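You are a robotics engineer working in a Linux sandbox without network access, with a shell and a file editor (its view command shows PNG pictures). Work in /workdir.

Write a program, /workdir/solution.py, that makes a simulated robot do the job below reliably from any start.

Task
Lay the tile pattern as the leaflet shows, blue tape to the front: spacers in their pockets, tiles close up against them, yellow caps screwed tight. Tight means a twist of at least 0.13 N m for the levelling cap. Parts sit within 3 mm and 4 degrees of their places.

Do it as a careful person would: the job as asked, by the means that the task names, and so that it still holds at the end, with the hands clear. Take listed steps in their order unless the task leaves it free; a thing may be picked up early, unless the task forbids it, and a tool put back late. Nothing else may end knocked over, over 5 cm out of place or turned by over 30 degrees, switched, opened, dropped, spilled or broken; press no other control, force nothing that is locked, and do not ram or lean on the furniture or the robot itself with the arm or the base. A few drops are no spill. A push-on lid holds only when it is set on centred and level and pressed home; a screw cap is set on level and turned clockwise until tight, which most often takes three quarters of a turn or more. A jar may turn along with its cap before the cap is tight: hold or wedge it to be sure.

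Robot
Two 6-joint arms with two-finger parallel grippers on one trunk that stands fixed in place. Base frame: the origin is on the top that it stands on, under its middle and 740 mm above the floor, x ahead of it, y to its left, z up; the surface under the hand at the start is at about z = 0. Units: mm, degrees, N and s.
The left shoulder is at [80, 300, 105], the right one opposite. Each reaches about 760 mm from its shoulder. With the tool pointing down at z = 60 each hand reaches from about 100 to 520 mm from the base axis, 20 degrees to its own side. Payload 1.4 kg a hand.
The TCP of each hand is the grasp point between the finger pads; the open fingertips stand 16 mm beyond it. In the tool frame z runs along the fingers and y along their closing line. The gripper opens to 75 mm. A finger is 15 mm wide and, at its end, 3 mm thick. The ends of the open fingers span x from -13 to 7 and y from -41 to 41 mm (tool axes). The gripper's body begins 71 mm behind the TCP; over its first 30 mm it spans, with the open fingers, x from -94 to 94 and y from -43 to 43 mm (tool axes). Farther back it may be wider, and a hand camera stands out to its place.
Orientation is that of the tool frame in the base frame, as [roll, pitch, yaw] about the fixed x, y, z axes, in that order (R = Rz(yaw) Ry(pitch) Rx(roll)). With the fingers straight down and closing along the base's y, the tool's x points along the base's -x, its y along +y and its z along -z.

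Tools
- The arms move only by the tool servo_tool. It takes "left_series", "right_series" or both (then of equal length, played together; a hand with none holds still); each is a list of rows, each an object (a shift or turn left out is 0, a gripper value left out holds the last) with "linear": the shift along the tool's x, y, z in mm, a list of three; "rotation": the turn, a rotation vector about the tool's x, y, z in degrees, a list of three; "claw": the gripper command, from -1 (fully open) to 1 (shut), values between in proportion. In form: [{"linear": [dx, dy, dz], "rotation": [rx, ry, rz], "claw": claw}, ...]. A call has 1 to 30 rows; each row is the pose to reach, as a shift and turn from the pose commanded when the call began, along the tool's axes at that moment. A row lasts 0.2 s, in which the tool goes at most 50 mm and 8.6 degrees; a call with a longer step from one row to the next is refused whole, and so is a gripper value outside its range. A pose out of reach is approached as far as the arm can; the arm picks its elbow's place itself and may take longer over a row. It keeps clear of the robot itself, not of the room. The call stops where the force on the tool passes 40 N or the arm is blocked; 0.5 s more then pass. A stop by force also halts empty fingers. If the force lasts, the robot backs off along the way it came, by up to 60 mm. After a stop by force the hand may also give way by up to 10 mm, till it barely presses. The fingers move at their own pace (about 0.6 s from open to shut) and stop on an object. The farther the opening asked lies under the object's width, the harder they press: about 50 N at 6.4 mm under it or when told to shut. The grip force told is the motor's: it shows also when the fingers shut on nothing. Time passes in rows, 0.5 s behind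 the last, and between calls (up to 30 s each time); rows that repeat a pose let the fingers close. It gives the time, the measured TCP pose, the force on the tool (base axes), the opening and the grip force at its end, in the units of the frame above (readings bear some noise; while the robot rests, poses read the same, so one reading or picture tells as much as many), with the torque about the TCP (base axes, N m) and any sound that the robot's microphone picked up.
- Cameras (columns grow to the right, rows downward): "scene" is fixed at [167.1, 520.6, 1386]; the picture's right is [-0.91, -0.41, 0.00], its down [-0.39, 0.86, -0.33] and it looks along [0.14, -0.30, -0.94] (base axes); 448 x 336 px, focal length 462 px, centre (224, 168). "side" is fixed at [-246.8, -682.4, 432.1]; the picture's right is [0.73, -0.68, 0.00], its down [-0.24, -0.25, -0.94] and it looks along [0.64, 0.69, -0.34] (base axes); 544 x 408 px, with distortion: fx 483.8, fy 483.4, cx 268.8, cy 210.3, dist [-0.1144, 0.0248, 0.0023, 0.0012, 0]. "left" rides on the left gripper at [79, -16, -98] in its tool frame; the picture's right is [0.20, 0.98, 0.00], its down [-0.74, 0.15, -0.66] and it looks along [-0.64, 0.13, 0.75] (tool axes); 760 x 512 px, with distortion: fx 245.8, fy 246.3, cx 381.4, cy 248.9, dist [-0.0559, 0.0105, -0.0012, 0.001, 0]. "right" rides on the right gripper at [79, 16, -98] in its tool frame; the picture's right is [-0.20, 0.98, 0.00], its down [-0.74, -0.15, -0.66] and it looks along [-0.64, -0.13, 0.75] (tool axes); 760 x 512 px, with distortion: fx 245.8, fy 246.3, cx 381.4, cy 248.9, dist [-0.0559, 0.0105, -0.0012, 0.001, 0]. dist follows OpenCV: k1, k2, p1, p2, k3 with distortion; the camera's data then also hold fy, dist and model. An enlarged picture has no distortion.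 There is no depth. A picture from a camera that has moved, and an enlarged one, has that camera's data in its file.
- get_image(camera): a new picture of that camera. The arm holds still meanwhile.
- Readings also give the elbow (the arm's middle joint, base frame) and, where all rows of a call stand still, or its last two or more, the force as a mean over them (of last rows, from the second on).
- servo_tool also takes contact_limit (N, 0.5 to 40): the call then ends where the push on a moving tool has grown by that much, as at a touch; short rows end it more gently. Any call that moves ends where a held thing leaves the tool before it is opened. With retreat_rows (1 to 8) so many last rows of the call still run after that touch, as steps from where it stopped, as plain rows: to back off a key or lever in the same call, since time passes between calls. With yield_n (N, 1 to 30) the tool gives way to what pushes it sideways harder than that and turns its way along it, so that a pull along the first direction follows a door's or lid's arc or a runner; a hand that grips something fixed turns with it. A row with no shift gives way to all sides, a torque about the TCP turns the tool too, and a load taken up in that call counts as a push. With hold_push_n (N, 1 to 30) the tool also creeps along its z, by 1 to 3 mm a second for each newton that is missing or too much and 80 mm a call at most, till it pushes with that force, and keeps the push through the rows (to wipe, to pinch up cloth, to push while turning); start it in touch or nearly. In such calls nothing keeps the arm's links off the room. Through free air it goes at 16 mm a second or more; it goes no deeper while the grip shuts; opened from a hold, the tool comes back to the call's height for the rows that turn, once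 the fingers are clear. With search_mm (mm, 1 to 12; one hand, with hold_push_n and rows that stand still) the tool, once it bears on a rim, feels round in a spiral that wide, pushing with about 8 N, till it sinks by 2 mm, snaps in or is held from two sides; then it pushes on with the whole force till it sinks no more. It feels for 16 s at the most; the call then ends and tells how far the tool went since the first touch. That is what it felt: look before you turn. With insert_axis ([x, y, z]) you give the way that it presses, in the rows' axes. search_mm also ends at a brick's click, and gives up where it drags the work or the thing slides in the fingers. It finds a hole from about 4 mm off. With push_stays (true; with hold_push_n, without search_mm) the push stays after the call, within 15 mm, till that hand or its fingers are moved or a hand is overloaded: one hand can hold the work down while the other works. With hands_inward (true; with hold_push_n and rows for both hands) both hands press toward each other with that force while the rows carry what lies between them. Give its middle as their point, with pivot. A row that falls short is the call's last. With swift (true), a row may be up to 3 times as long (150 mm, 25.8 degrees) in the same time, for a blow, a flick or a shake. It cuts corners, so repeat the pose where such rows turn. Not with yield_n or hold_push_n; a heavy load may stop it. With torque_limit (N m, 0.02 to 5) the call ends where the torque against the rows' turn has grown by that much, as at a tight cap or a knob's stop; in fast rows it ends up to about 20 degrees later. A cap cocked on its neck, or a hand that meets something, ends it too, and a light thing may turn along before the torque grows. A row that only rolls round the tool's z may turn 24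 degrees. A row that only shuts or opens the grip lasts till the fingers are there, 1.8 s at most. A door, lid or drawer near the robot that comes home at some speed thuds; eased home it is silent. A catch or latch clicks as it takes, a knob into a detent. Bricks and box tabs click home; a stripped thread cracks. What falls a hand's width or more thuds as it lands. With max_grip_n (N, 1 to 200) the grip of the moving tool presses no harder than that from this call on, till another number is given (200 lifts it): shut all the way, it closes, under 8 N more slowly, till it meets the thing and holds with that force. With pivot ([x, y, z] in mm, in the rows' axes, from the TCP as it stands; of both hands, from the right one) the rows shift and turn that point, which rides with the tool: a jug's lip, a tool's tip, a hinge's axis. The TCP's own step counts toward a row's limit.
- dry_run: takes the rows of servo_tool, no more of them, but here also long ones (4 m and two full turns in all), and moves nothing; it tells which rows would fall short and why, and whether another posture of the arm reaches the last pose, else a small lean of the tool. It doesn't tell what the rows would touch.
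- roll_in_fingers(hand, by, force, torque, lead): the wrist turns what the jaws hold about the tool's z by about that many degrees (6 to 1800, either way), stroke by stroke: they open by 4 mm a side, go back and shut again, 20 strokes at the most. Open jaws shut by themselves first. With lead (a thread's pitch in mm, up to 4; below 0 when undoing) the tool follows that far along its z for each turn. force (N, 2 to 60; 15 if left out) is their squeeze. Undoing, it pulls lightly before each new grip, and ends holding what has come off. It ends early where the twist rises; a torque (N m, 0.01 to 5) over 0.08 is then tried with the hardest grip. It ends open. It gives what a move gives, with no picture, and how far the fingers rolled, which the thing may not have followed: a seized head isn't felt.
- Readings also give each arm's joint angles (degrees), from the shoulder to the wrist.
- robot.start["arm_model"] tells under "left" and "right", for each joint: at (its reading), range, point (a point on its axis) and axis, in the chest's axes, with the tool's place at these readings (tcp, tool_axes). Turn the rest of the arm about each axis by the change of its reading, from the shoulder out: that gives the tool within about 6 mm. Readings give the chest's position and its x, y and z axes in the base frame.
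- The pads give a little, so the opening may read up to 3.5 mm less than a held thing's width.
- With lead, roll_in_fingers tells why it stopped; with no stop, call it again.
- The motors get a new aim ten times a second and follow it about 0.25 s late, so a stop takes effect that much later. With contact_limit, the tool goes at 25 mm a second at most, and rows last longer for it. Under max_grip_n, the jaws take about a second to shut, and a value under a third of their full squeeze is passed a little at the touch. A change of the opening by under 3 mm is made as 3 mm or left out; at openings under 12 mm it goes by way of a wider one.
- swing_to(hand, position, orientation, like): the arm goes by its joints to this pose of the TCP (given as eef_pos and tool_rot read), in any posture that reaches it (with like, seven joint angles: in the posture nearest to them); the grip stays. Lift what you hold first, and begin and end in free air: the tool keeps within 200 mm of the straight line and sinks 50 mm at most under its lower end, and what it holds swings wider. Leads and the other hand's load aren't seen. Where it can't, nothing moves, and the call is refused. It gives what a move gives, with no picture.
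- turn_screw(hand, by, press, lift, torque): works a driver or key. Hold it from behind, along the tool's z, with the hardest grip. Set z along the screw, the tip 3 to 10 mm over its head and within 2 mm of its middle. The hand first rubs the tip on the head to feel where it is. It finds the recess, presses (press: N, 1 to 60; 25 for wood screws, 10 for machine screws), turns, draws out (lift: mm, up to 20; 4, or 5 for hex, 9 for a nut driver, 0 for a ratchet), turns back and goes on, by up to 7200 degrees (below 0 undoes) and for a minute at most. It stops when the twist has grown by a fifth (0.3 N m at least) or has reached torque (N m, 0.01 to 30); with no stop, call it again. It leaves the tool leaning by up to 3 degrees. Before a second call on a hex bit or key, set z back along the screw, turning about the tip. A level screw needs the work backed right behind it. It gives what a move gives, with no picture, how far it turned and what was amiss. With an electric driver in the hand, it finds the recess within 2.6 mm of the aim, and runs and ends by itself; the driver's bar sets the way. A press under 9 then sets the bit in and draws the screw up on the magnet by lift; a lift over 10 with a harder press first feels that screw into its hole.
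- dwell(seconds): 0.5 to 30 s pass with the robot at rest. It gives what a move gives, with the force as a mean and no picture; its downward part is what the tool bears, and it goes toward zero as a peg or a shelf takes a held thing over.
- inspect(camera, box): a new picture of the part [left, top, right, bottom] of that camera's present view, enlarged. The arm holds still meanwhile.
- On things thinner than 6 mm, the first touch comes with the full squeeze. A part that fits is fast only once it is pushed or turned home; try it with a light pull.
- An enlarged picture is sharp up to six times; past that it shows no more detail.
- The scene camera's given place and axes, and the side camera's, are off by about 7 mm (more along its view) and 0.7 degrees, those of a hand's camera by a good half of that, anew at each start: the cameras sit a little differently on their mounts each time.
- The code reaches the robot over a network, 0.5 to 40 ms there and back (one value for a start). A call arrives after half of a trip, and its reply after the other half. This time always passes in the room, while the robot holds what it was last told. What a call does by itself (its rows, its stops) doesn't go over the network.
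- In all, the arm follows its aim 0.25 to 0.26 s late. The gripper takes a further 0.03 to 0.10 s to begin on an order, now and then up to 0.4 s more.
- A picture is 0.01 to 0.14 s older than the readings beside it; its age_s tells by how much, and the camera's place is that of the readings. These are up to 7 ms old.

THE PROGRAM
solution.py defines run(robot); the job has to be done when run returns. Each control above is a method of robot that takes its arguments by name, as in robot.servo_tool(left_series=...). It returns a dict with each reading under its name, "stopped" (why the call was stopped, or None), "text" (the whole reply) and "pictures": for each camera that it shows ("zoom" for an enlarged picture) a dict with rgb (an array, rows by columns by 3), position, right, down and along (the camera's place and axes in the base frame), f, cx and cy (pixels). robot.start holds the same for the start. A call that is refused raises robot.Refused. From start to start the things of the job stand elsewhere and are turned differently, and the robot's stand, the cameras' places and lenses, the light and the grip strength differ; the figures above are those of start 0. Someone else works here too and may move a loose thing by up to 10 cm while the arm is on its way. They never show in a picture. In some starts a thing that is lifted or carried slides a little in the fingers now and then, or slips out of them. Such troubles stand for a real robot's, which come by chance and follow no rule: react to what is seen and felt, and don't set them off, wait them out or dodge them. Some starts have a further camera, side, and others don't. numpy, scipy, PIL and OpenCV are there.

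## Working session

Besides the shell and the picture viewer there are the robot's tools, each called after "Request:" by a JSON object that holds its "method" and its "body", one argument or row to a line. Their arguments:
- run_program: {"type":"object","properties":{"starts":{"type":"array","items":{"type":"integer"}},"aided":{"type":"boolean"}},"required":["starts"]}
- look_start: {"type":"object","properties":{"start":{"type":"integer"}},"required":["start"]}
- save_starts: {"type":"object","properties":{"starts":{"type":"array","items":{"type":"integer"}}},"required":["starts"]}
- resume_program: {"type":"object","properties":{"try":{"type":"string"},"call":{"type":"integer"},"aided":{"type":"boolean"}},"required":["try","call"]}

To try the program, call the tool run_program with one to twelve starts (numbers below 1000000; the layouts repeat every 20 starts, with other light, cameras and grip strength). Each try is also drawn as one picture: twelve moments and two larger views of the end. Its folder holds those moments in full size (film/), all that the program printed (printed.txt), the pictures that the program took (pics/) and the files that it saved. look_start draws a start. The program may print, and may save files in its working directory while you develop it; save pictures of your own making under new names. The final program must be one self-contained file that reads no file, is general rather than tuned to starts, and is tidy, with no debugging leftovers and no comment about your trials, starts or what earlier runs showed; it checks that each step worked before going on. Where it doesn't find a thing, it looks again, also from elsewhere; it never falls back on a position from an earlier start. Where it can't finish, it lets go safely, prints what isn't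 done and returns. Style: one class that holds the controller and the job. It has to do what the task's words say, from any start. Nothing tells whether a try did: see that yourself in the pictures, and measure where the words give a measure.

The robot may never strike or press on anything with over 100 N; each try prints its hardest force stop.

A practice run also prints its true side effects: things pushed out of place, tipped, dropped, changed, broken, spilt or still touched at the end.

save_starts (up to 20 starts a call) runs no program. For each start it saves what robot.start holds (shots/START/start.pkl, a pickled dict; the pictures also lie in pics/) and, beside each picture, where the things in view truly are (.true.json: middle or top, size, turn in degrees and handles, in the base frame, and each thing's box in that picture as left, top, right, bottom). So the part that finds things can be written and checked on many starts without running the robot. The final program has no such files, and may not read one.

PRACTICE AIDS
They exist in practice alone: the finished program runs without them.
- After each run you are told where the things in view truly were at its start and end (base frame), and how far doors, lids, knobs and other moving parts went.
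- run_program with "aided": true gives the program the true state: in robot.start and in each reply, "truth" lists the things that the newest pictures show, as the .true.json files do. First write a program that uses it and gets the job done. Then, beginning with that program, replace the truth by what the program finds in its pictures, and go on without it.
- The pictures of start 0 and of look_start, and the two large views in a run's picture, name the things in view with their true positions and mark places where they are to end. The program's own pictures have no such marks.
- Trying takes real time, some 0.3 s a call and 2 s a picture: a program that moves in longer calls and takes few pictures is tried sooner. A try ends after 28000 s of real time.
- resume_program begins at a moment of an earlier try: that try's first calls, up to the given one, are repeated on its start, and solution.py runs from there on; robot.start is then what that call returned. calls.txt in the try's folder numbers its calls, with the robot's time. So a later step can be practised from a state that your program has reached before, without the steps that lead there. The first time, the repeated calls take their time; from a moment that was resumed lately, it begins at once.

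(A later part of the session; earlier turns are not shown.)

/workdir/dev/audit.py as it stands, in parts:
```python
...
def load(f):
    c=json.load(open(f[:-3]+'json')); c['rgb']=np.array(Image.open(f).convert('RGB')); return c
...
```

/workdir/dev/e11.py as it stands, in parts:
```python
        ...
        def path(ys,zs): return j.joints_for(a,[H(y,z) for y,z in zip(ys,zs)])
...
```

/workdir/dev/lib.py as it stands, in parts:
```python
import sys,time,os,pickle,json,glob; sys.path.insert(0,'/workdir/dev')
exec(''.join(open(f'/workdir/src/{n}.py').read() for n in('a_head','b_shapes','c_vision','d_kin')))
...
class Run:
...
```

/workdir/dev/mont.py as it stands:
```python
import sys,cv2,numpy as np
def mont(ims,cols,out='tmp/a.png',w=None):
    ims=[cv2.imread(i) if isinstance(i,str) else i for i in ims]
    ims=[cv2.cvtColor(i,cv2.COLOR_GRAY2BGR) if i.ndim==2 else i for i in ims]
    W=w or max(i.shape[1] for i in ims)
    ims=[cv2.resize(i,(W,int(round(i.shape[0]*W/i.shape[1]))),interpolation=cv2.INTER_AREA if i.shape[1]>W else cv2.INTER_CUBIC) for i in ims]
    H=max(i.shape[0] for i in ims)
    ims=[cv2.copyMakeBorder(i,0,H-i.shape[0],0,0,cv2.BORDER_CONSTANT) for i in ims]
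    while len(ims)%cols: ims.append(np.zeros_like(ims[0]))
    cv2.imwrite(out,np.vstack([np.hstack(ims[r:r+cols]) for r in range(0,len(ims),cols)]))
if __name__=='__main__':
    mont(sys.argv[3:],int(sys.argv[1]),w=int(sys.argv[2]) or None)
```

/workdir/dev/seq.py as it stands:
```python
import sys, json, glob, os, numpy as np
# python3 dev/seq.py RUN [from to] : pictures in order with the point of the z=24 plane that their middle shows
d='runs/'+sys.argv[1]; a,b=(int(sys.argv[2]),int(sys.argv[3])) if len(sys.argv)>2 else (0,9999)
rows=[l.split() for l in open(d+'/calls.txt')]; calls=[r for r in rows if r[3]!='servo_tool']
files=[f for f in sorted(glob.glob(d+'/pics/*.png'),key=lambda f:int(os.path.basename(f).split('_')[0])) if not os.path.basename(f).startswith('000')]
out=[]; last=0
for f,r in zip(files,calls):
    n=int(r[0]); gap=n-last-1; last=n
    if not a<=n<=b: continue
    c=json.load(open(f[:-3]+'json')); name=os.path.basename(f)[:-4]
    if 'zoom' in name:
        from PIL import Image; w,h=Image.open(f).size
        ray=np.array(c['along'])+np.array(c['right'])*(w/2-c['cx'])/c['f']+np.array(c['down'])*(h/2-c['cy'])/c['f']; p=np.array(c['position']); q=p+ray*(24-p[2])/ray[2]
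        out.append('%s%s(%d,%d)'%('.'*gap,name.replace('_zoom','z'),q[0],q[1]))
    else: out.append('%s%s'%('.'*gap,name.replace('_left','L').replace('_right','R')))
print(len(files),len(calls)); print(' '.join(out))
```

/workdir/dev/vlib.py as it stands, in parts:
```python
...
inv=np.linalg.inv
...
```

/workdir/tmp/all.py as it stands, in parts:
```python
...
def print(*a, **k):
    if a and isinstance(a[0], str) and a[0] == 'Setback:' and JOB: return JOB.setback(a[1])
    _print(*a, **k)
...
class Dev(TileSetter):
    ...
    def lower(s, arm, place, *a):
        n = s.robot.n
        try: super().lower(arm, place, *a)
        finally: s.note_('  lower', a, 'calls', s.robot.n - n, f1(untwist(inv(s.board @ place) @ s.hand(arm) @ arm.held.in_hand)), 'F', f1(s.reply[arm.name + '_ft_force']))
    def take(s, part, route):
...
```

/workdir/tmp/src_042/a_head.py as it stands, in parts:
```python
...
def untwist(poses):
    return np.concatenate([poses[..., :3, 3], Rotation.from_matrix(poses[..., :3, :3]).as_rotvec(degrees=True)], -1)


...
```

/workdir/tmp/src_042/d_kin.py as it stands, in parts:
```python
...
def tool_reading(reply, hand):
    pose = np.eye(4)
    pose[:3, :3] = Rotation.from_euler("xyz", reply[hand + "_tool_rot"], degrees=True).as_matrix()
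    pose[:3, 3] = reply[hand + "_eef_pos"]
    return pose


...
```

View /workdir/tmp/a.png

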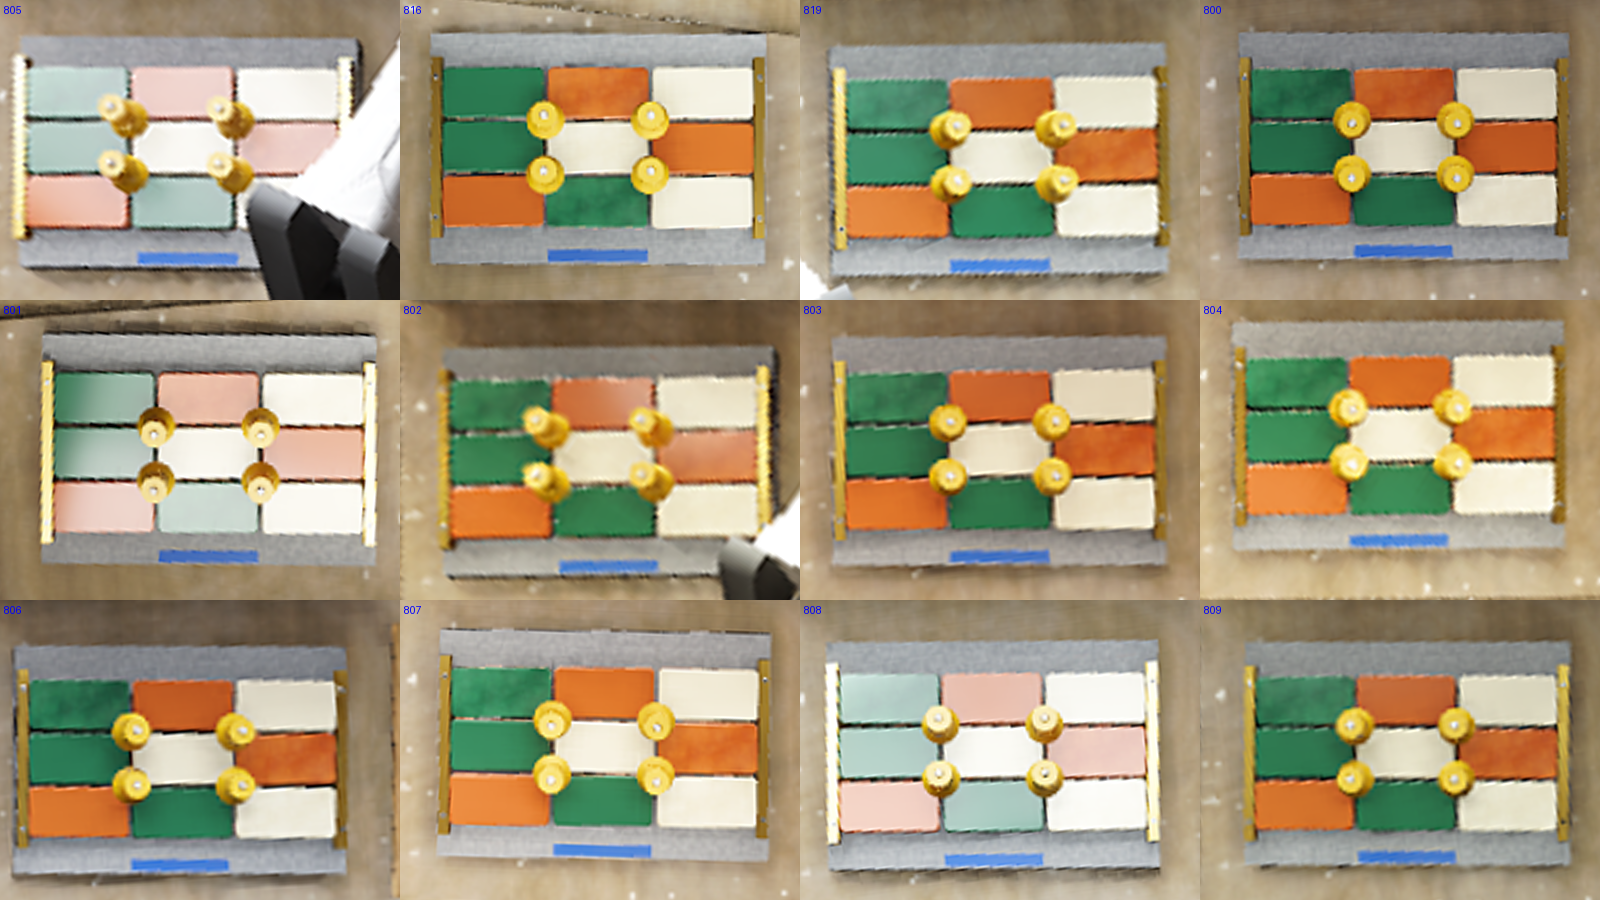

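```bash
cd /workdir; export OMP_NUM_THREADS=1 OPENBLAS_NUM_THREADS=1; python3 dev/seq.py 042_start802 55 620 | fold -w 220; grep -n "held up" -B12 -A6 runs/035_start602/notes.txt runs/035_start402/notes.txt runs/035_start609/notes.txt runs/032_start*/notes.txt 2>/dev/null | cut -c1-200 | head -80
```

```text
299 299
.068L .070L .073L .075L ..079z(323,-314) ...084R 085z(300,-42) .......095R 096z(292,-39) ..100z(301,5) ...104L 105z(415,114) .....112L 113z(408,108) ..117z(385,-297) ...122R 123z(350,-34) ......130R 131z(351,-37) ...136R
 137z(342,-31) .139z(248,-315) ......148R 149z(398,-40) .........160R 161z(394,-30) .163z(478,-309) ....169R 170z(366,78) .........181z(475,-313) ......189R 190z(378,82) .......199R 200z(358,74) ..203z(466,273) .....210L
 211z(380,146) ......219L 220z(376,160) ..223z(358,389) ....229L 230z(383,-53) .......238L 239z(381,-35) ..243z(463,398) ....248L 249z(384,45) .....256L 257z(379,61) ..260z(254,272) ....266L 267z(439,144) .269L 270z(439,
156) .....276L 277z(435,158) ..281L 282z(418,137) ....287L 288z(415,135) ....293L 294z(414,139) ....299L 300z(414,141) ..304z(487,-248) .......312R 313z(403,-62) .316R 317z(409,-55) .......325R 326z(417,-48) .......334R 
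335z(405,-54) ..............351R 352z(405,-53) .....................375R 376z(404,-54) .......385R 386z(404,-53) .......394R 395z(404,-53) .......403R 404z(403,-54) .......413R 414z(403,-51) .......422R 423z(405,-55) ..4
26z(357,270) ....432L 433z(442,45) .435L 436z(442,59) .......444L 445z(440,61) .......454L 455z(418,55) .......463L 464z(419,57) .....470L 471z(419,60) ..474z(261,393) ....480L 481z(324,148) .483L 484z(320,157) .....490L
 491z(316,161) ....496L 497z(321,165) ....502L 503z(322,165) ..507z(347,-182) ......514R 515z(336,-86) .517R 518z(333,-92) .....524R 525z(330,-98) .....532R 533z(339,-97) ....538R 539z(341,-98) ....544R 545z(342,-99) ..5
48z(241,-184) .....554R 555z(340,17) .557R 558z(339,6) ......566R 567z(335,1) ......574R 575z(342,5) .......583R 584z(369,26) .....590R 591z(373,30) ..595L 596z(374,161) .598L 599z(429,160) .601L 602z(320,163) .604L 605z
(377,60) .607L 608z(433,62) .610L 611z(324,61) .613L 614z(382,-35) ..617R 618z(406,-47) ..622R 623z(335,-101) .625z(490,-382) .....631R 632z(323,-87) .....638R 639z(318,-86) ..642z(329,-43) ...647L 648z(403,134) ......65
5L 656z(401,118) .658L 659z(400,120) .....665z(404,123) ....670z(404,121)
runs/035_start402/notes.txt-36-[110 214s]   aim x1 -0.7 0.4 0.2 -0.1 0.2 -0.1
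runs/035_start402/notes.txt-37-[111 215s]   lower (7, -4, 6.4) calls 1 0.2 0.4 -0.1 0.2 -0.1 0.2 F 0.4 1.1 3.0
runs/035_start402/notes.txt-38-[115 218s]   check q 0.69 0.73 -52.3 -27.2 -3.5 0.2 -0.2 -179.9
runs/035_start402/notes.txt-39-[115 218s]   done -0.1 -0.1 0.0 0.0 0.0
runs/035_start402/notes.txt-40-[115 218s] bring spacer 410.6 -291.2 right cost 35 lean 20 to -52.0 27.0 -4.0 
runs/035_start402/notes.txt-41-[119 227s]   aim x2 -1.5 -0.6 1.0 -0.1 -0.2 -0.0
runs/035_start402/notes.txt-42-[120 228s]   took; seen off 0.9 -0.3 -0.9 0.2 -0.0 0.0 width 6.1
runs/035_start402/notes.txt-43-[123 233s] SETBACK the board is not where it was
runs/035_start402/notes.txt-44-[127 246s] bring spacer 411.6 -292.3 right cost 39 lean 20 to -52.0 27.0 -4.0 
runs/035_start402/notes.txt-45-[130 253s]   aim x1 0.1 0.2 -0.7 -0.0 -0.1 -0.3
runs/035_start402/notes.txt-46-[131 254s]   took; seen off -0.3 1.6 0.2 0.0 -0.1 -0.0 width 6.3
runs/035_start402/notes.txt-47-[134 260s]   sight q 0.72 0.72 inhand 0.0 0.1 -0.0 -0.2 0.1 -0.0 | board 4.0 -0.3 -4.2 -0.6 -1.2 -0.7 | off 6.1 -1.0 20.5 -1.7 -1.7 0.5 | F 2.7 4.0 1.1
runs/035_start402/notes.txt:48:[136 266s] SETBACK the hand is held up
runs/035_start402/notes.txt-49-[140 276s] bring spacer 411.2 -291.0 right cost 9 lean 0 to 55.0 -80.0 0.0 RELAY
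runs/035_start402/notes.txt-50-[143 284s]   aim x1 0.9 -0.6 0.8 0.0 0.3 0.0
runs/035_start402/notes.txt-51-[144 285s]   took; seen off -2.8 -0.4 -0.0 -0.1 0.1 -0.1 width 6.1
runs/035_start402/notes.txt-52-[147 291s]   sight q 0.67 0.67 inhand -0.3 0.1 -0.0 -0.1 0.4 -0.5 | board -4.5 -0.0 7.0 1.0 1.4 0.7 | off 3.2 -2.4 14.3 -0.8 -0.1 -1.1 | F 1.0 0.4 1.5
runs/035_start402/notes.txt-53-[148 294s]   aim x1 -0.6 -0.1 -0.0 0.2 0.0 -0.1
runs/035_start402/notes.txt-54-[149 296s]   lower (13, 0, 2.4) calls 1 -0.1 -0.2 -0.1 -0.2 -0.1 -0.0 F 0.4 -0.2 2.4
--
runs/035_start609/notes.txt-103-[244 452s]   aim x1 0.8 0.3 -1.2 -0.2 -0.1 -0.4
runs/035_start609/notes.txt-104-[248 455s]   check q 0.52 0.63 103.2 56.7 0.3 -0.1 -0.1 0.4
runs/035_start609/notes.txt-105-[250 459s]   aim x1 0.3 -0.7 0.4 0.1 0.1 -0.3
runs/035_start609/notes.txt-106-[254 462s]   check q 0.54 0.62 103.0 55.2 0.2 -0.1 -0.0 0.3
runs/035_start609/notes.txt-107-[256 467s]   aim x1 0.7 -0.9 -1.0 0.1 0.3 -0.3
runs/035_start609/notes.txt-108-[260 470s]   check q 0.52 0.59 103.1 54.3 0.3 -0.1 0.0 0.0
runs/035_start609/notes.txt-109-[260 470s]   done -0.4 0.2 0.0 0.0 0.0
runs/035_start609/notes.txt-110-[260 470s] bring red 205.8 328.4 left cost 11 lean 8 to 0.0 59.0 0.0 
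runs/035_start609/notes.txt-111-[264 482s]   aim x1 0.0 1.0 0.1 -0.3 0.2 0.1
runs/035_start609/notes.txt-112-[265 484s]   took; seen off 0.5 -1.0 0.7 0.6 -0.7 0.1 width 49.2
runs/035_start609/notes.txt-113-[269 492s]   sight q 0.72 0.72 inhand -0.0 -0.1 0.2 0.3 -0.1 0.1 | board 3.0 5.1 8.3 0.9 -1.0 -0.5 | off 10.5 5.8 30.5 1.1 -1.1 0.6 | F -3.6 4.6 -2.7
runs/035_start609/notes.txt-114-[272 503s]   sight q 0.74 0.74 inhand 0.0 -0.0 -0.0 -0.1 -0.0 -0.0 | board -4.7 -3.9 -6.3 -0.6 1.3 0.3 | off -6.2 -4.9 32.1 -1.1 0.6 -0.5 | F 3.0 -3.7 1.4
runs/035_start609/notes.txt:115:[273 509s] SETBACK the hand is held up
runs/035_start609/notes.txt-116-[278 522s] bring red 206.1 329.0 left cost 13 lean 8 to 0.0 59.0 0.0 
runs/035_start609/notes.txt-117-[282 534s]   aim x1 0.6 0.5 -1.0 -0.2 0.0 0.3
runs/035_start609/notes.txt-118-[283 535s]   took; seen off 1.5 1.6 0.7 0.5 1.2 -0.2 width 49.0
runs/035_start609/notes.txt-119-[286 540s]   sight q 0.72 0.72 inhand -2.4 0.1 -0.5 -0.6 -1.4 -0.0 | board 4.2 4.3 7.3 0.8 -1.0 -0.3 | off -8.2 -4.7 30.1 -1.1 -0.9 0.1 | F -3.1 3.2 -2.4
runs/035_start609/notes.txt-120-[289 546s]   sight q 0.72 0.72 inhand 0.0 -0.0 0.0 0.0 -0.0 -0.0 | board -4.6 -4.0 -6.1 -0.9 1.1 0.2 | off 6.6 4.0 28.4 0.9 -1.0 -0.3 | F 3.9 -4.7 -0.2
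runs/035_start609/notes.txt-121-[293 554s]   aim x4 -0.1 -1.2 -0.4 0.3 0.1 0.1
--
runs/032_start403/notes.txt-115-[278 538s]   check q 0.65 0.78 103.8 56.7 -0.4 0.2 0.1 179.6
runs/032_start403/notes.txt-116-[282 545s]   aim x3 -0.3 -0.3 -0.9 -0.0 0.0 -0.1
runs/032_start403/notes.txt-117-[286 548s]   check q 0.65 0.77 103.6 55.3 -0.4 0.2 0.1 179.6
runs/032_start403/notes.txt-118-[288 553s]   aim x1 0.6 -0.6 -0.4 0.2 0.0 0.0
runs/032_start403/notes.txt-119-[292 556s]   check q 0.64 0.75 103.7 54.4 -0.4 0.1 0.0 179.5
runs/032_start403/notes.txt-120-[294 560s]   aim x1 0.3 -0.8 -1.2 0.1 -0.2 -0.1
runs/032_start403/notes.txt-121-[298 564s]   check q 0.57 0.69 103.5 53.6 -0.4 0.2 -0.0 -179.9
runs/032_start403/notes.txt-122-[298 564s]   done -0.3 -0.2 -0.0 0.1 0.0
runs/032_start403/notes.txt-123-[298 564s] bring red 354.0 505.9 left cost 3 lean 0 to 0.0 59.0 0.0 
runs/032_start403/notes.txt-124-[302 579s]   aim x1 -0.3 -0.1 -0.4 0.1 0.2 0.2
runs/032_start403/notes.txt-125-[303 581s]   took; seen off -0.0 0.1 -0.1 -0.7 -0.4 -0.1 width 49.2
runs/032_start403/notes.txt-126-[307 589s]   sight q 0.45 0.64 inhand 2.5 -0.4 -1.9 -1.8 -14.6 -0.4 | board -8.5 8.5 14.1 2.4 2.0 0.1 | off 13.5 -9.5 17.9 -3.6 -17.0 -0.5 | F 2.4 -1.8 10.9
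runs/032_start403/notes.txt:127:[308 596s] SETBACK the hand is held up
runs/032_start403/notes.txt-128-[313 608s] bring red 356.5 371.3 left cost 5 lean 0 to 0.0 59.0 0.0 
runs/032_start403/notes.txt-129-[317 620s]   aim x1 1.7 -0.7 0.3 0.2 0.0 0.2
runs/032_start403/notes.txt-130-[318 621s]   took; seen off 6.2 -0.5 1.7 0.6 -0.6 1.6 width 49.2
runs/032_start403/notes.txt-131-[321 626s]   sight q 0.78 0.78 inhand -1.0 0.2 0.4 0.5 -0.0 0.0 | board -1.5 0.6 1.2 0.2 -0.2 0.3 | off -4.3 1.6 14.8 1.1 0.1 -0.2 | F -0.2 0.4 -0.2
runs/032_start403/notes.txt-132-[323 633s]   aim x2 -0.3 0.1 1.5 0.0 -0.1 0.4
runs/032_start403/notes.txt-133-[329 638s]   sight q 0.48 0.77 inhand 0.6 0.0 0.4 -0.0 -6.4 0.0 | board 0.6 -1.0 -0.1 -0.2 0.2 -0.1 | off 3.1 -3.2 12.3 0.0 -6.4 -0.3 | F -1.0 1.4 -0.4
```

```bash
cd /workdir; export OMP_NUM_THREADS=1 OPENBLAS_NUM_THREADS=1; sed -n '314,378p' runs/042_start802/calls.txt | awk '{printf "%s:%s ", $1,$2} END{print ""}' | fold -w 200
cat > tmp/held.py <<'P'
import sys; sys.path.insert(0,'/workdir/dev')
from lib import *
np.set_printoptions(precision=1,suppress=True,linewidth=220,sign=' ')
r=Run('runs/'+sys.argv[1]); a,b=int(sys.argv[2]),int(sys.argv[3]); calls={e['n']:e for e in r.log if e['kind']=='call'}
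for e in r.log:
    if e['kind']=='follow' and a<=e['n']<=b:
        A=e['after']; c=calls[e['n']]; h=A['name']
        print(e['n'],e['by'],e['rows'],'goal',e['goal'],'lag',e['goal']-A['motors'],'sag',A['sag'],'drive',A['drive'].astype(int),'F',np.array(c['r'][h+'_ft_force']),'cmd-read',untwist(inv(A['command'])@tool_reading(c['r'],h))[:3], c['r']['text'][:60].replace('\n',' ') if 'reach' in c['r']['text'] else '')
P
python3 tmp/held.py 035_start609 266 295; python3 tmp/held.py 035_start402 130 140; python3 tmp/held.py 032_start403 303 310
```

```text
314:583.9 315:585.5 316:587.0 317:588.2 318:590.2 319:591.8 320:593.0 321:595.1 322:596.7 323:597.9 324:599.8 325:601.0 326:603.0 327:604.2 328:606.1 329:607.7 330:609.2 331:610.8 332:612.8 333:614.1 
334:614.1 335:614.2 336:616.6 337:618.5 338:620.1 339:621.6 340:623.2 341:625.1 342:626.5 343:626.5 344:626.6 345:629.0 346:631.0 347:632.5 348:634.0 349:635.6 350:637.5 351:638.9 352:638.9 353:639.0 
354:641.4 355:643.4 356:644.9 357:646.5 358:648.0 359:650.0 360:651.3 361:651.4 362:651.4 363:653.9 364:656.0 365:657.6 366:659.2 367:660.7 368:662.7 369:664.0 370:664.0 371:664.1 372:666.5 373:668.5 
374:670.0 375:671.6 376:673.1 377:674.9 378:676.2 
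267 set_down 24 goal [ 50.7  56.2  28.   86.1  83.7 -37.1] lag [-0.1 -0.7 -0.1  3.9  0.2 -0.1] sag [-0.1 -0.2  0.2 -0.2 -0.1  0. ] drive [ 1  1 -1 -1 -1 -1] F [-3.6  4.6 -2.7] cmd-read [-9.4  9.4  4.9] 
270 set_down 5 goal [ 50.4  52.3  39.8  76.6  83.2 -37.9] lag [-0.1  0.5  0.7 -3.8  0.2  0.3] sag [-0.1 -0.2  0.2 -0.2 -0.1  0. ] drive [ 1 -1  1 -1 -1 -1] F [ 3.  -3.7  1.4] cmd-read [11.2 -7.9 -6.8] 
273 aim 7 goal [ 50.6  51.5  44.2  74.4  83.7 -37.5] lag [ 0.1  2.7 -0.3 -3.7 -0.2 -0.1] sag [-0.1 -0.2  0.2 -0.2 -0.1  0. ] drive [-1 -1  1 -1 -1 -1] F [ 1.5 -2.9  6.1] cmd-read [  8.4  -9.9 -19.4] 
275 put_back 24 goal [-18.2 -26.5 140.3  61.7  96.2  73.1] lag [ 2.5  1.1  5.9 -7.9 -3.   2.7] sag [-0.1 -0.2  0.2 -0.2 -0.1  0. ] drive [ 1  1  1 -1  1  1] F [ 0.8 -1.1  1. ] cmd-read [-17.1   9.4 -28.1] 
276 put_back 11 goal [-18.2 -25.8 143.2  58.1  96.2  73.1] lag [-0.1  0.5  0.6 -1.2 -0.2  0.1] sag [-0.1 -0.2  0.2 -0.2 -0.1  0. ] drive [ 1  1  1 -1 -1  1] F [-1.2  1.1  4.5] cmd-read [-2.2  1.4 -6. ] 
278 lift 3 goal [-18.2 -27.  136.9  65.5  96.2  73. ] lag [ 0.3  0.7  0.1 -0.1  0.3  0.4] sag [-0.1 -0.2  0.2 -0.2 -0.1  0. ] drive [-1 -1 -1  1 -1 -1] F [ 1.  -0.2 -0.7] cmd-read [ 0.1  0.7  0.2] 
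280 take 29 goal [ -4.6 -28.6 137.6  68.9  80.5 -93.2] lag [-0.5  0.4 -0.2  0.   0.2 -0.4] sag [-0.1 -0.2  0.2 -0.2 -0.1  0. ] drive [ 1  1  1 -1 -1  1] F [ 0.1  0.7  0.3] cmd-read [-0.6 -0.  -3. ] 
282 aim 7 goal [ -6.6 -27.2 143.5  62.4  79.4 -95.5] lag [ 0.4  0.1  0.1 -0.1  0.1  0.6] sag [-0.2 -0.   0.1 -0.2 -0.  -0.2] drive [-1  1  1 -1 -1 -1] F [-0.4 -0.7 -0.3] cmd-read [-0.1  0.6 -3.5] 
284 set_down 21 goal [ 50.5  55.8  28.5  85.9  83.5 -37.6] lag [-0.2 -0.2 -0.9  3.5 -0.3  0.1] sag [-0.2 -0.   0.1 -0.2 -0.  -0.2] drive [ 1  1 -1 -1  1  1] F [-3.1  3.2 -2.4] cmd-read [-8.   4.9  3.3] 
287 set_down 5 goal [ 49.8  49.7  44.   74.1  82.1 -38.4] lag [ 0.3  0.4 -0.  -3.1  0.1  0.2] sag [-0.2 -0.   0.1 -0.2 -0.  -0.2] drive [-1 -1  1 -1 -1 -1] F [ 3.9 -4.7 -0.2] cmd-read [  9.5 -10.6  -3.4] 
290 aim 6 goal [ 49.8  49.   48.   72.1  82.2 -38.1] lag [ 0.3  0.6  0.  -2.6 -0.1  0.2] sag [-0.2 -0.   0.1 -0.2 -0.  -0.2] drive [-1 -1  1 -1 -1 -1] F [ 0.4 -0.4  0.6] cmd-read [ 7.7 -7.7 -4.3] 
291 aim 5 goal [ 49.8  49.   48.   72.1  82.2 -38.1] lag [ 0.1 -0.  -0.7 -0.3  0.4  0. ] sag [-0.2 -0.   0.1 -0.2 -0.  -0.2] drive [-1 -1  1 -1 -1 -1] F [ 1.3 -1.7 -1.3] cmd-read [ 2.9 -6.3  5.4] 
292 aim 5 goal [ 49.8  49.   48.   72.1  82.2 -38.1] lag [ 0.2 -0.   0.4 -0.7  0.3  0. ] sag [-0.3 -0.1 -0.2 -0.4  0.1 -0.2] drive [-1 -1  1 -1 -1 -1] F [ 1.2 -1.2 -0.9] cmd-read [ 1.7 -6.   2.4] 
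293 aim 5 goal [ 49.8  49.   48.   72.1  82.2 -38.1] lag [ 0.1 -0.   0.2 -0.4  0.2  0.1] sag [-0.3 -0.1  0.  -0.7  0.3 -0.2] drive [-1 -1  1 -1 -1 -1] F [ 0.7 -1.  -1.2] cmd-read [ 0.4 -6.1  1.9] 
294 lower 6 goal [ 49.8  48.5  52.8  67.7  82.2 -38.1] lag [ 0.1  0.1  0.5 -0.8  0.2  0.1] sag [-0.3 -0.1  0.  -0.7  0.3 -0.2] drive [-1 -1  1 -1 -1 -1] F [ 0.9 -1.6  1.8] cmd-read [ 1.1 -6.6  0.3] 
130 aim 8 goal [   4.9   16.   102.5   59.3  108.8   63.1] lag [ 0.  -0.   0.1 -0.1 -0.   0.3] sag [ 0.  -0.1 -0.  -0.  -0.  -0. ] drive [-1  1  1 -1 -1 -1] F [ 1.7  0.1  1.6] cmd-read [-1.   0.5 -3.5] 
132 set_down 23 goal [48.2 59.4 26.3 78.7 91.1 -2. ] lag [-0.2  1.1 -2.   1.7 -0.1 -0.2] sag [ 0.  -0.1 -0.  -0.  -0.  -0. ] drive [ 1  1  1 -1  1  1] F [ 2.7  4.   1.1] cmd-read [-3.  -1.  -4.8] 
135 aim 6 goal [47.8 60.5 26.6 78.8 91.1 -1.7] lag [ 0.3  0.1  1.2 -0.4  0.4  0.2] sag [ 0.   0.4 -0.8  0.7 -0.1 -0.1] drive [-1 -1  1 -1 -1 -1] F [-0.6 -0.3  0.2] cmd-read [-3.   0.2 -2.3] 
136 aim 5 goal [47.8 60.5 26.6 78.8 91.1 -1.7] lag [ 0.1  1.   0.6  0.7  0.1  0.3] sag [ 0.1  0.4 -0.2  0.5  0.1 -0. ] drive [-1 -1  1 -1 -1 -1] F [ 0.4  1.5  1.5] cmd-read [-8.6 -0.  -9.7] 
137 put_back 22 goal [   4.7   15.4  100.2   62.3  108.5   62.7] lag [ 0.  -0.5  0.2 -0.7 -0.3 -0.1] sag [ 0.1  0.4 -0.2  0.5  0.1 -0. ] drive [ 1  1  1 -1  1  1] F [-0.3  0.4  1.1] cmd-read [-2.1 -1.7 -2.5] 
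138 put_back 4 goal [   4.8   16.   102.6   59.3  108.5   62.7] lag [-0.2 -0.4  0.6 -1.  -0.3 -0.3] sag [ 0.1  0.2 -0.1  0.2  0.  -0.1] drive [ 1  1  1 -1  1  1] F [ 0.4  0.1  2.7] cmd-read [-1.8 -1.1 -4. ] 
140 lift 4 goal [   4.7   14.6   95.2   68.1  108.5   62.6] lag [ 0.  -0.4  0.2 -0.3 -0.3 -0. ] sag [ 0.1  0.2 -0.1  0.2  0.  -0.1] drive [-1 -1 -1  1  1 -1] F [-0.8  0.3 -0.7] cmd-read [ 2.1  1.1  3.8] 
305 set_down 27 goal [ 33.2  35.8  75.4  70.2  88.4 -58.2] lag [-0.3  1.   2.4 -2.6  0.1 -0.1] sag [-0.  -0.1 -0.2  0.1 -0.1 -0.1] drive [ 1  1  1 -1 -1  1] F [ 2.4 -1.8 10.9] cmd-read [ -0.7   0.3 -20.7] 
308 aim 5 goal [ 37.7  43.8  63.4  81.2 103.9 -52.3] lag [-0.3  2.  -0.2 -1.   1.3  0.6] sag [-0.  -0.1 -0.2  0.1 -0.1 -0.1] drive [-1  1  1 -1 -1 -1] F [-2.1 -1.9 13.4] cmd-read [  0.3  -5.6 -16. ] 
310 put_back 23 goal [-39.5  26.8  88.3  65.8  91.1  49.2] lag [-0.1 -0.4 -0.4 -1.1  1.  -0.4] sag [-0.  -0.1 -0.2  0.1 -0.1 -0.1] drive [ 1  1  1 -1 -1  1] F [  1.4   1.8  10.4] cmd-read [ 4.8  4.2  0.2] 
```

```bash
cd /workdir; export OMP_NUM_THREADS=1 OPENBLAS_NUM_THREADS=1; python3 - <<'P'
rows=[l.split() for l in open('runs/042_start802/calls.txt')]
t=[float(r[1]) for r in rows]
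s=''
for i in range(235,345):
    s+=('\n[%s pic]'%rows[i][0] if rows[i][3]=='get_image' else '' if rows[i][3]=='inspect' else ' %.1f'%(t[i]-t[i-1]))
print(s)
import json,glob,numpy as np
np.set_printoptions(precision=2,suppress=True)
for n in (312,316,325,334,351,375,385,394,403,413,422):
    c=json.load(open(glob.glob('runs/042_start802/pics/%d_*.json'%n)[0])); print(n,np.array(c['position']),np.array(c['along']),np.array(c['right']))
P
python3 dev/mont.py 3 600 runs/042_start802/pics/{325,334,351,375,385,422}_right.png
```

```text
 1.5 1.8 1.0 1.1
[240 pic] 7.8 2.8
[244 pic] 3.8 1.9 1.8 1.3
[250 pic] 2.5 2.0 1.7 1.4
[256 pic] 2.4 1.9 1.8 1.3
[262 pic] 7.2 5.8 2.8 1.5 1.6 1.5 1.5 6.5 3.2
[274 pic] 3.1
[277 pic] 3.6 1.6 1.5 1.6 1.7 1.0 1.1
[286 pic] 2.9 2.2 1.6 1.5 1.6 2.2 1.3
[295 pic] 2.4 2.0 1.5 1.5 1.3 1.9 1.6 1.3 1.9 1.6 1.5 1.6 1.9 1.4
[311 pic] 2.2 2.1 1.6 1.5 1.2 2.0 1.6 1.2 2.1 1.6 1.2 1.9 1.2 2.0 1.2 1.9 1.6 1.5 1.6 2.0 1.3
[334 pic] 2.4 1.9 1.6 1.5 1.6 1.9 1.4
[343 pic] 2.4
312 [443.8  17.  190.2] [-0.12 -0.68 -0.73] [ 0.99 -0.1  -0.07]
316 [444.5  15.3 163.8] [-0.12 -0.68 -0.72] [ 0.99 -0.11 -0.06]
325 [446.5  14.  171.1] [-0.13 -0.68 -0.73] [ 0.99 -0.12 -0.06]
334 [481.9  15.5 165.6] [-0.12 -0.67 -0.74] [ 0.99 -0.11 -0.05]
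351 [480.3  13.  168.8] [-0.11 -0.67 -0.74] [ 0.99 -0.11 -0.05]
375 [481.4  14.1 165.6] [-0.12 -0.67 -0.73] [ 0.99 -0.11 -0.06]
385 [480.2  12.3 168. ] [-0.11 -0.67 -0.74] [ 0.99 -0.11 -0.05]
394 [480.2  11.4 166.1] [-0.12 -0.67 -0.73] [ 0.99 -0.11 -0.06]
403 [482.   12.9 167.1] [-0.11 -0.67 -0.73] [ 0.99 -0.11 -0.05]
413 [478.1   9.6 156.2] [-0.13 -0.68 -0.72] [ 0.99 -0.11 -0.08]
422 [473.7  24.6 157.9] [-0.13 -0.68 -0.72] [ 0.99 -0.12 -0.07]
```

View /workdir/tmp/a.png

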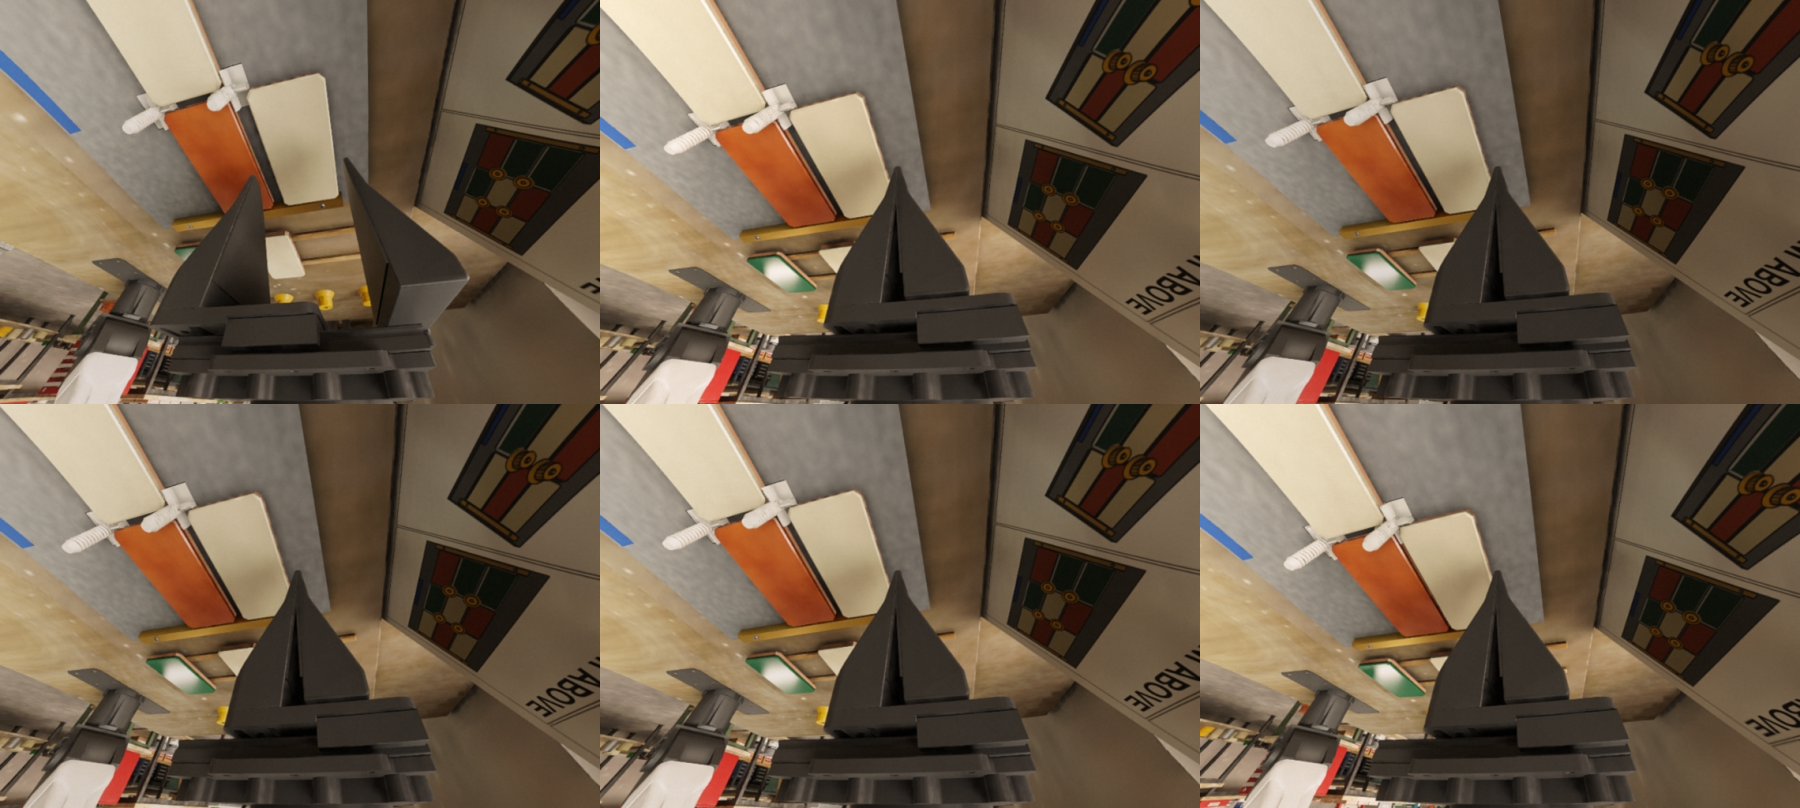

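```bash
cd /workdir; export OMP_NUM_THREADS=1 OPENBLAS_NUM_THREADS=1; grep -n -A26 "to 104.0 59.0" runs/035_start602/notes.txt | cut -c1-170;  grep -n -A22 "to 104.0 59.0" runs/035_start402/notes.txt | cut -c1-170; python3 - <<'P'
import pickle
for r in ('035_start602','035_start402'): print(r,sorted(pickle.load(open(f'runs/{r}/log.pkl','rb'))['snaps']))
P
```

```text
92:[236 425s] bring cream 491.9 -214.4 right cost 6 lean 0 to 104.0 59.0 0.0 
93-[241 441s]   aim x2 -0.1 0.8 0.6 -0.3 -0.1 -0.3
94-[242 442s]   took; seen off -0.3 -1.7 -0.9 0.4 0.2 0.0 width 49.3
95-[246 452s]   sight q 0.77 0.77 inhand 0.6 0.0 0.2 -0.5 -0.1 0.0 | board -0.4 -0.1 -0.3 0.1 -0.1 -0.1 | off 2.2 -0.6 46.2 -0.8 -0.4 0.2 | F 0.5 -0.2 0.4
96-[249 455s]   sight q 0.77 0.77 inhand 0.0 -0.0 -0.0 -0.1 -0.0 -0.0 | board 0.2 1.0 1.3 0.1 0.2 -0.0 | off 2.4 -1.4 12.0 -0.8 -0.6 -0.1 | F 0.2 0.8 0.6
97-[253 463s]   aim x4 -0.7 -0.7 1.3 0.2 0.0 -0.1
98-[254 465s]   lower (13, -4, 6.4) calls 1 -0.7 1.3 -0.2 -0.2 -0.0 -0.4 F 1.9 0.4 3.7
99-[258 467s]   check q 0.64 0.81 103.6 60.2 -0.3 -0.0 0.1 -0.5
100-[263 477s]   aim x4 -0.8 0.5 -1.6 -0.1 0.1 0.2
101-[267 480s]   check q 0.66 0.76 104.0 59.2 0.2 -0.1 0.0 -1.6
102-[271 487s]   aim x3 -0.6 -0.4 1.4 0.5 -0.3 -0.0
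103-[275 491s]   check q 0.66 0.76 104.4 58.3 0.1 -0.1 0.0 -1.9
104-[279 498s]   aim x3 -0.7 0.1 0.2 0.2 0.1 0.0
105-[283 502s]   check q 0.65 0.80 104.0 54.7 0.2 -0.1 0.1 0.3
106-[283 502s]   done -0.0 0.4 0.0 0.1 0.0
107-[283 502s] bring red 386.0 297.5 left cost 15 lean 8 to 0.0 59.0 0.0 
108-[287 514s]   aim x1 -0.1 1.0 0.4 -0.4 -0.0 0.1
109-[288 516s]   took; seen off -0.1 -1.5 -1.3 1.4 -0.2 0.2 width 49.3
110-[292 525s]   sight q 0.78 0.78 inhand -0.6 -0.0 -0.1 0.3 -0.0 -0.3 | board 1.0 -1.1 0.0 -0.1 0.4 -0.2 | off -2.8 -1.5 40.3 1.0 -0.8 -0.4 | F 2.0 -0.9 1.2
111-[295 529s]   sight q 0.77 0.77 inhand -0.0 -0.0 0.1 -0.1 0.0 -0.0 | board -0.1 0.6 -0.4 -0.0 -0.0 -0.0 | off 1.2 -1.4 19.2 -0.1 -0.3 0.3 | F 1.7 -0.5 -0.4
112-[296 532s]   aim x1 -0.6 0.9 0.0 -0.0 -0.3 0.0
113-[297 534s]   lower (13, -4, 6.4) calls 1 0.6 0.8 0.0 0.2 -0.5 -0.1 F 3.0 -2.4 2.1
114-[301 536s]   check q 0.50 0.76 0.2 60.6 0.1 -0.0 -0.1 -0.2
115-[306 546s]   aim x4 0.3 0.1 0.2 0.0 -0.2 0.1
116-[310 549s]   check q 0.57 0.77 -0.3 56.1 0.4 -0.0 0.0 0.4
117-[312 554s]   aim x1 0.4 0.5 0.3 -0.2 -0.2 -0.3
118-[316 557s]   check q 0.56 0.69 -0.1 54.5 0.3 -0.1 -0.0 0.2
105:[251 474s] bring cream 492.9 -213.5 right cost 5 lean 0 to 104.0 59.0 0.0 
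106-[255 488s]   aim x1 1.4 -1.1 0.6 -0.0 -0.0 -0.1
107-[256 489s]   took; seen off -1.3 -1.2 -1.3 0.1 0.5 -0.2 width 49.1
108-[260 499s]   sight q 0.75 0.75 inhand 1.2 0.1 0.7 -0.2 0.1 -0.0 | board 1.8 -1.6 0.2 -0.1 0.2 -0.6 | off -0.6 0.7 41.3 -1.1 -0.4 0.5 | F 1.3 0.8 0.2
109-[263 502s]   sight q 0.74 0.74 inhand 0.1 -0.0 -0.1 -0.3 -0.1 -0.0 | board 0.2 0.6 0.0 -0.2 0.1 -0.2 | off 2.2 -0.5 16.6 0.0 -0.5 -0.1 | F -0.3 0.5 -0.5
110-[266 508s]   aim x3 -1.2 -0.6 -0.3 0.2 -0.0 -0.1
111-[267 510s]   lower (13, -4, 6.4) calls 1 -0.3 0.3 0.6 0.2 0.3 0.1 F -0.5 -0.4 2.7
112-[271 512s]   check q 0.57 0.77 104.5 59.7 0.3 -0.0 -0.1 -0.0
113-[276 521s]   aim x4 -0.1 -0.1 0.0 -0.1 0.1 -0.1
114-[280 524s]   check q 0.61 0.70 103.9 55.9 0.5 -0.1 -0.0 -0.7
115-[284 535s]   check q 0.64 0.69 104.1 56.0 0.5 0.0 -0.1 -0.5
116-[289 544s]   aim x4 -0.3 0.1 0.9 -0.2 0.0 -0.1
117-[293 547s]   check q 0.50 0.69 103.2 55.2 0.9 0.2 0.1 -0.3
118-[295 553s]   aim x1 0.8 0.2 0.8 -0.2 0.2 0.3
119-[299 556s]   check q 0.59 0.71 103.9 53.7 0.6 0.1 -0.1 0.0
120-[299 556s]   done -0.0 -0.2 0.0 0.0 0.0
121-[299 556s] bring red 387.3 306.4 left cost 15 lean 12 to 0.0 59.0 0.0 
122-[303 569s]   aim x1 -1.0 0.0 0.8 0.0 0.2 0.0
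123-[304 571s]   took; seen off -5.2 -1.4 1.9 0.3 0.1 -0.6 width 49.1
124-[308 580s]   sight q 0.76 0.76 inhand -0.4 0.1 0.1 -0.0 0.0 -0.0 | board 0.6 -1.3 -0.0 0.3 0.0 -0.1 | off -1.7 2.3 48.3 -0.0 -0.3 0.0 | F 3.6 -1.5 1.8
125-[311 583s]   sight q 0.79 0.79 inhand -0.1 -0.0 0.1 -0.1 0.0 -0.0 | board 0.1 -0.3 -0.1 -0.0 -0.2 -0.0 | off -0.9 -0.5 13.0 -0.4 0.5 -0.1 | F -1.8 1.4 -1.5
126-[314 590s]   aim x3 -0.5 -0.0 -0.1 0.1 -0.0 0.1
127-[315 592s]   lower (13, np.float64(-3.806620240164669), 6.4) calls 1 0.8 1.4 0.6 0.2 -0.2 -0.1 F 2.2 -1.2 -0.7
035_start602 [61, 76, 92, 116, 135, 152, 170, 186, 207, 236, 258, 283, 301, 316, 337, 357, 375, 387]
035_start402 [61, 68, 85, 99, 115, 127, 140, 153, 167, 182, 198, 214, 233, 251, 271, 299, 319, 336, 356, 375, 396]
```

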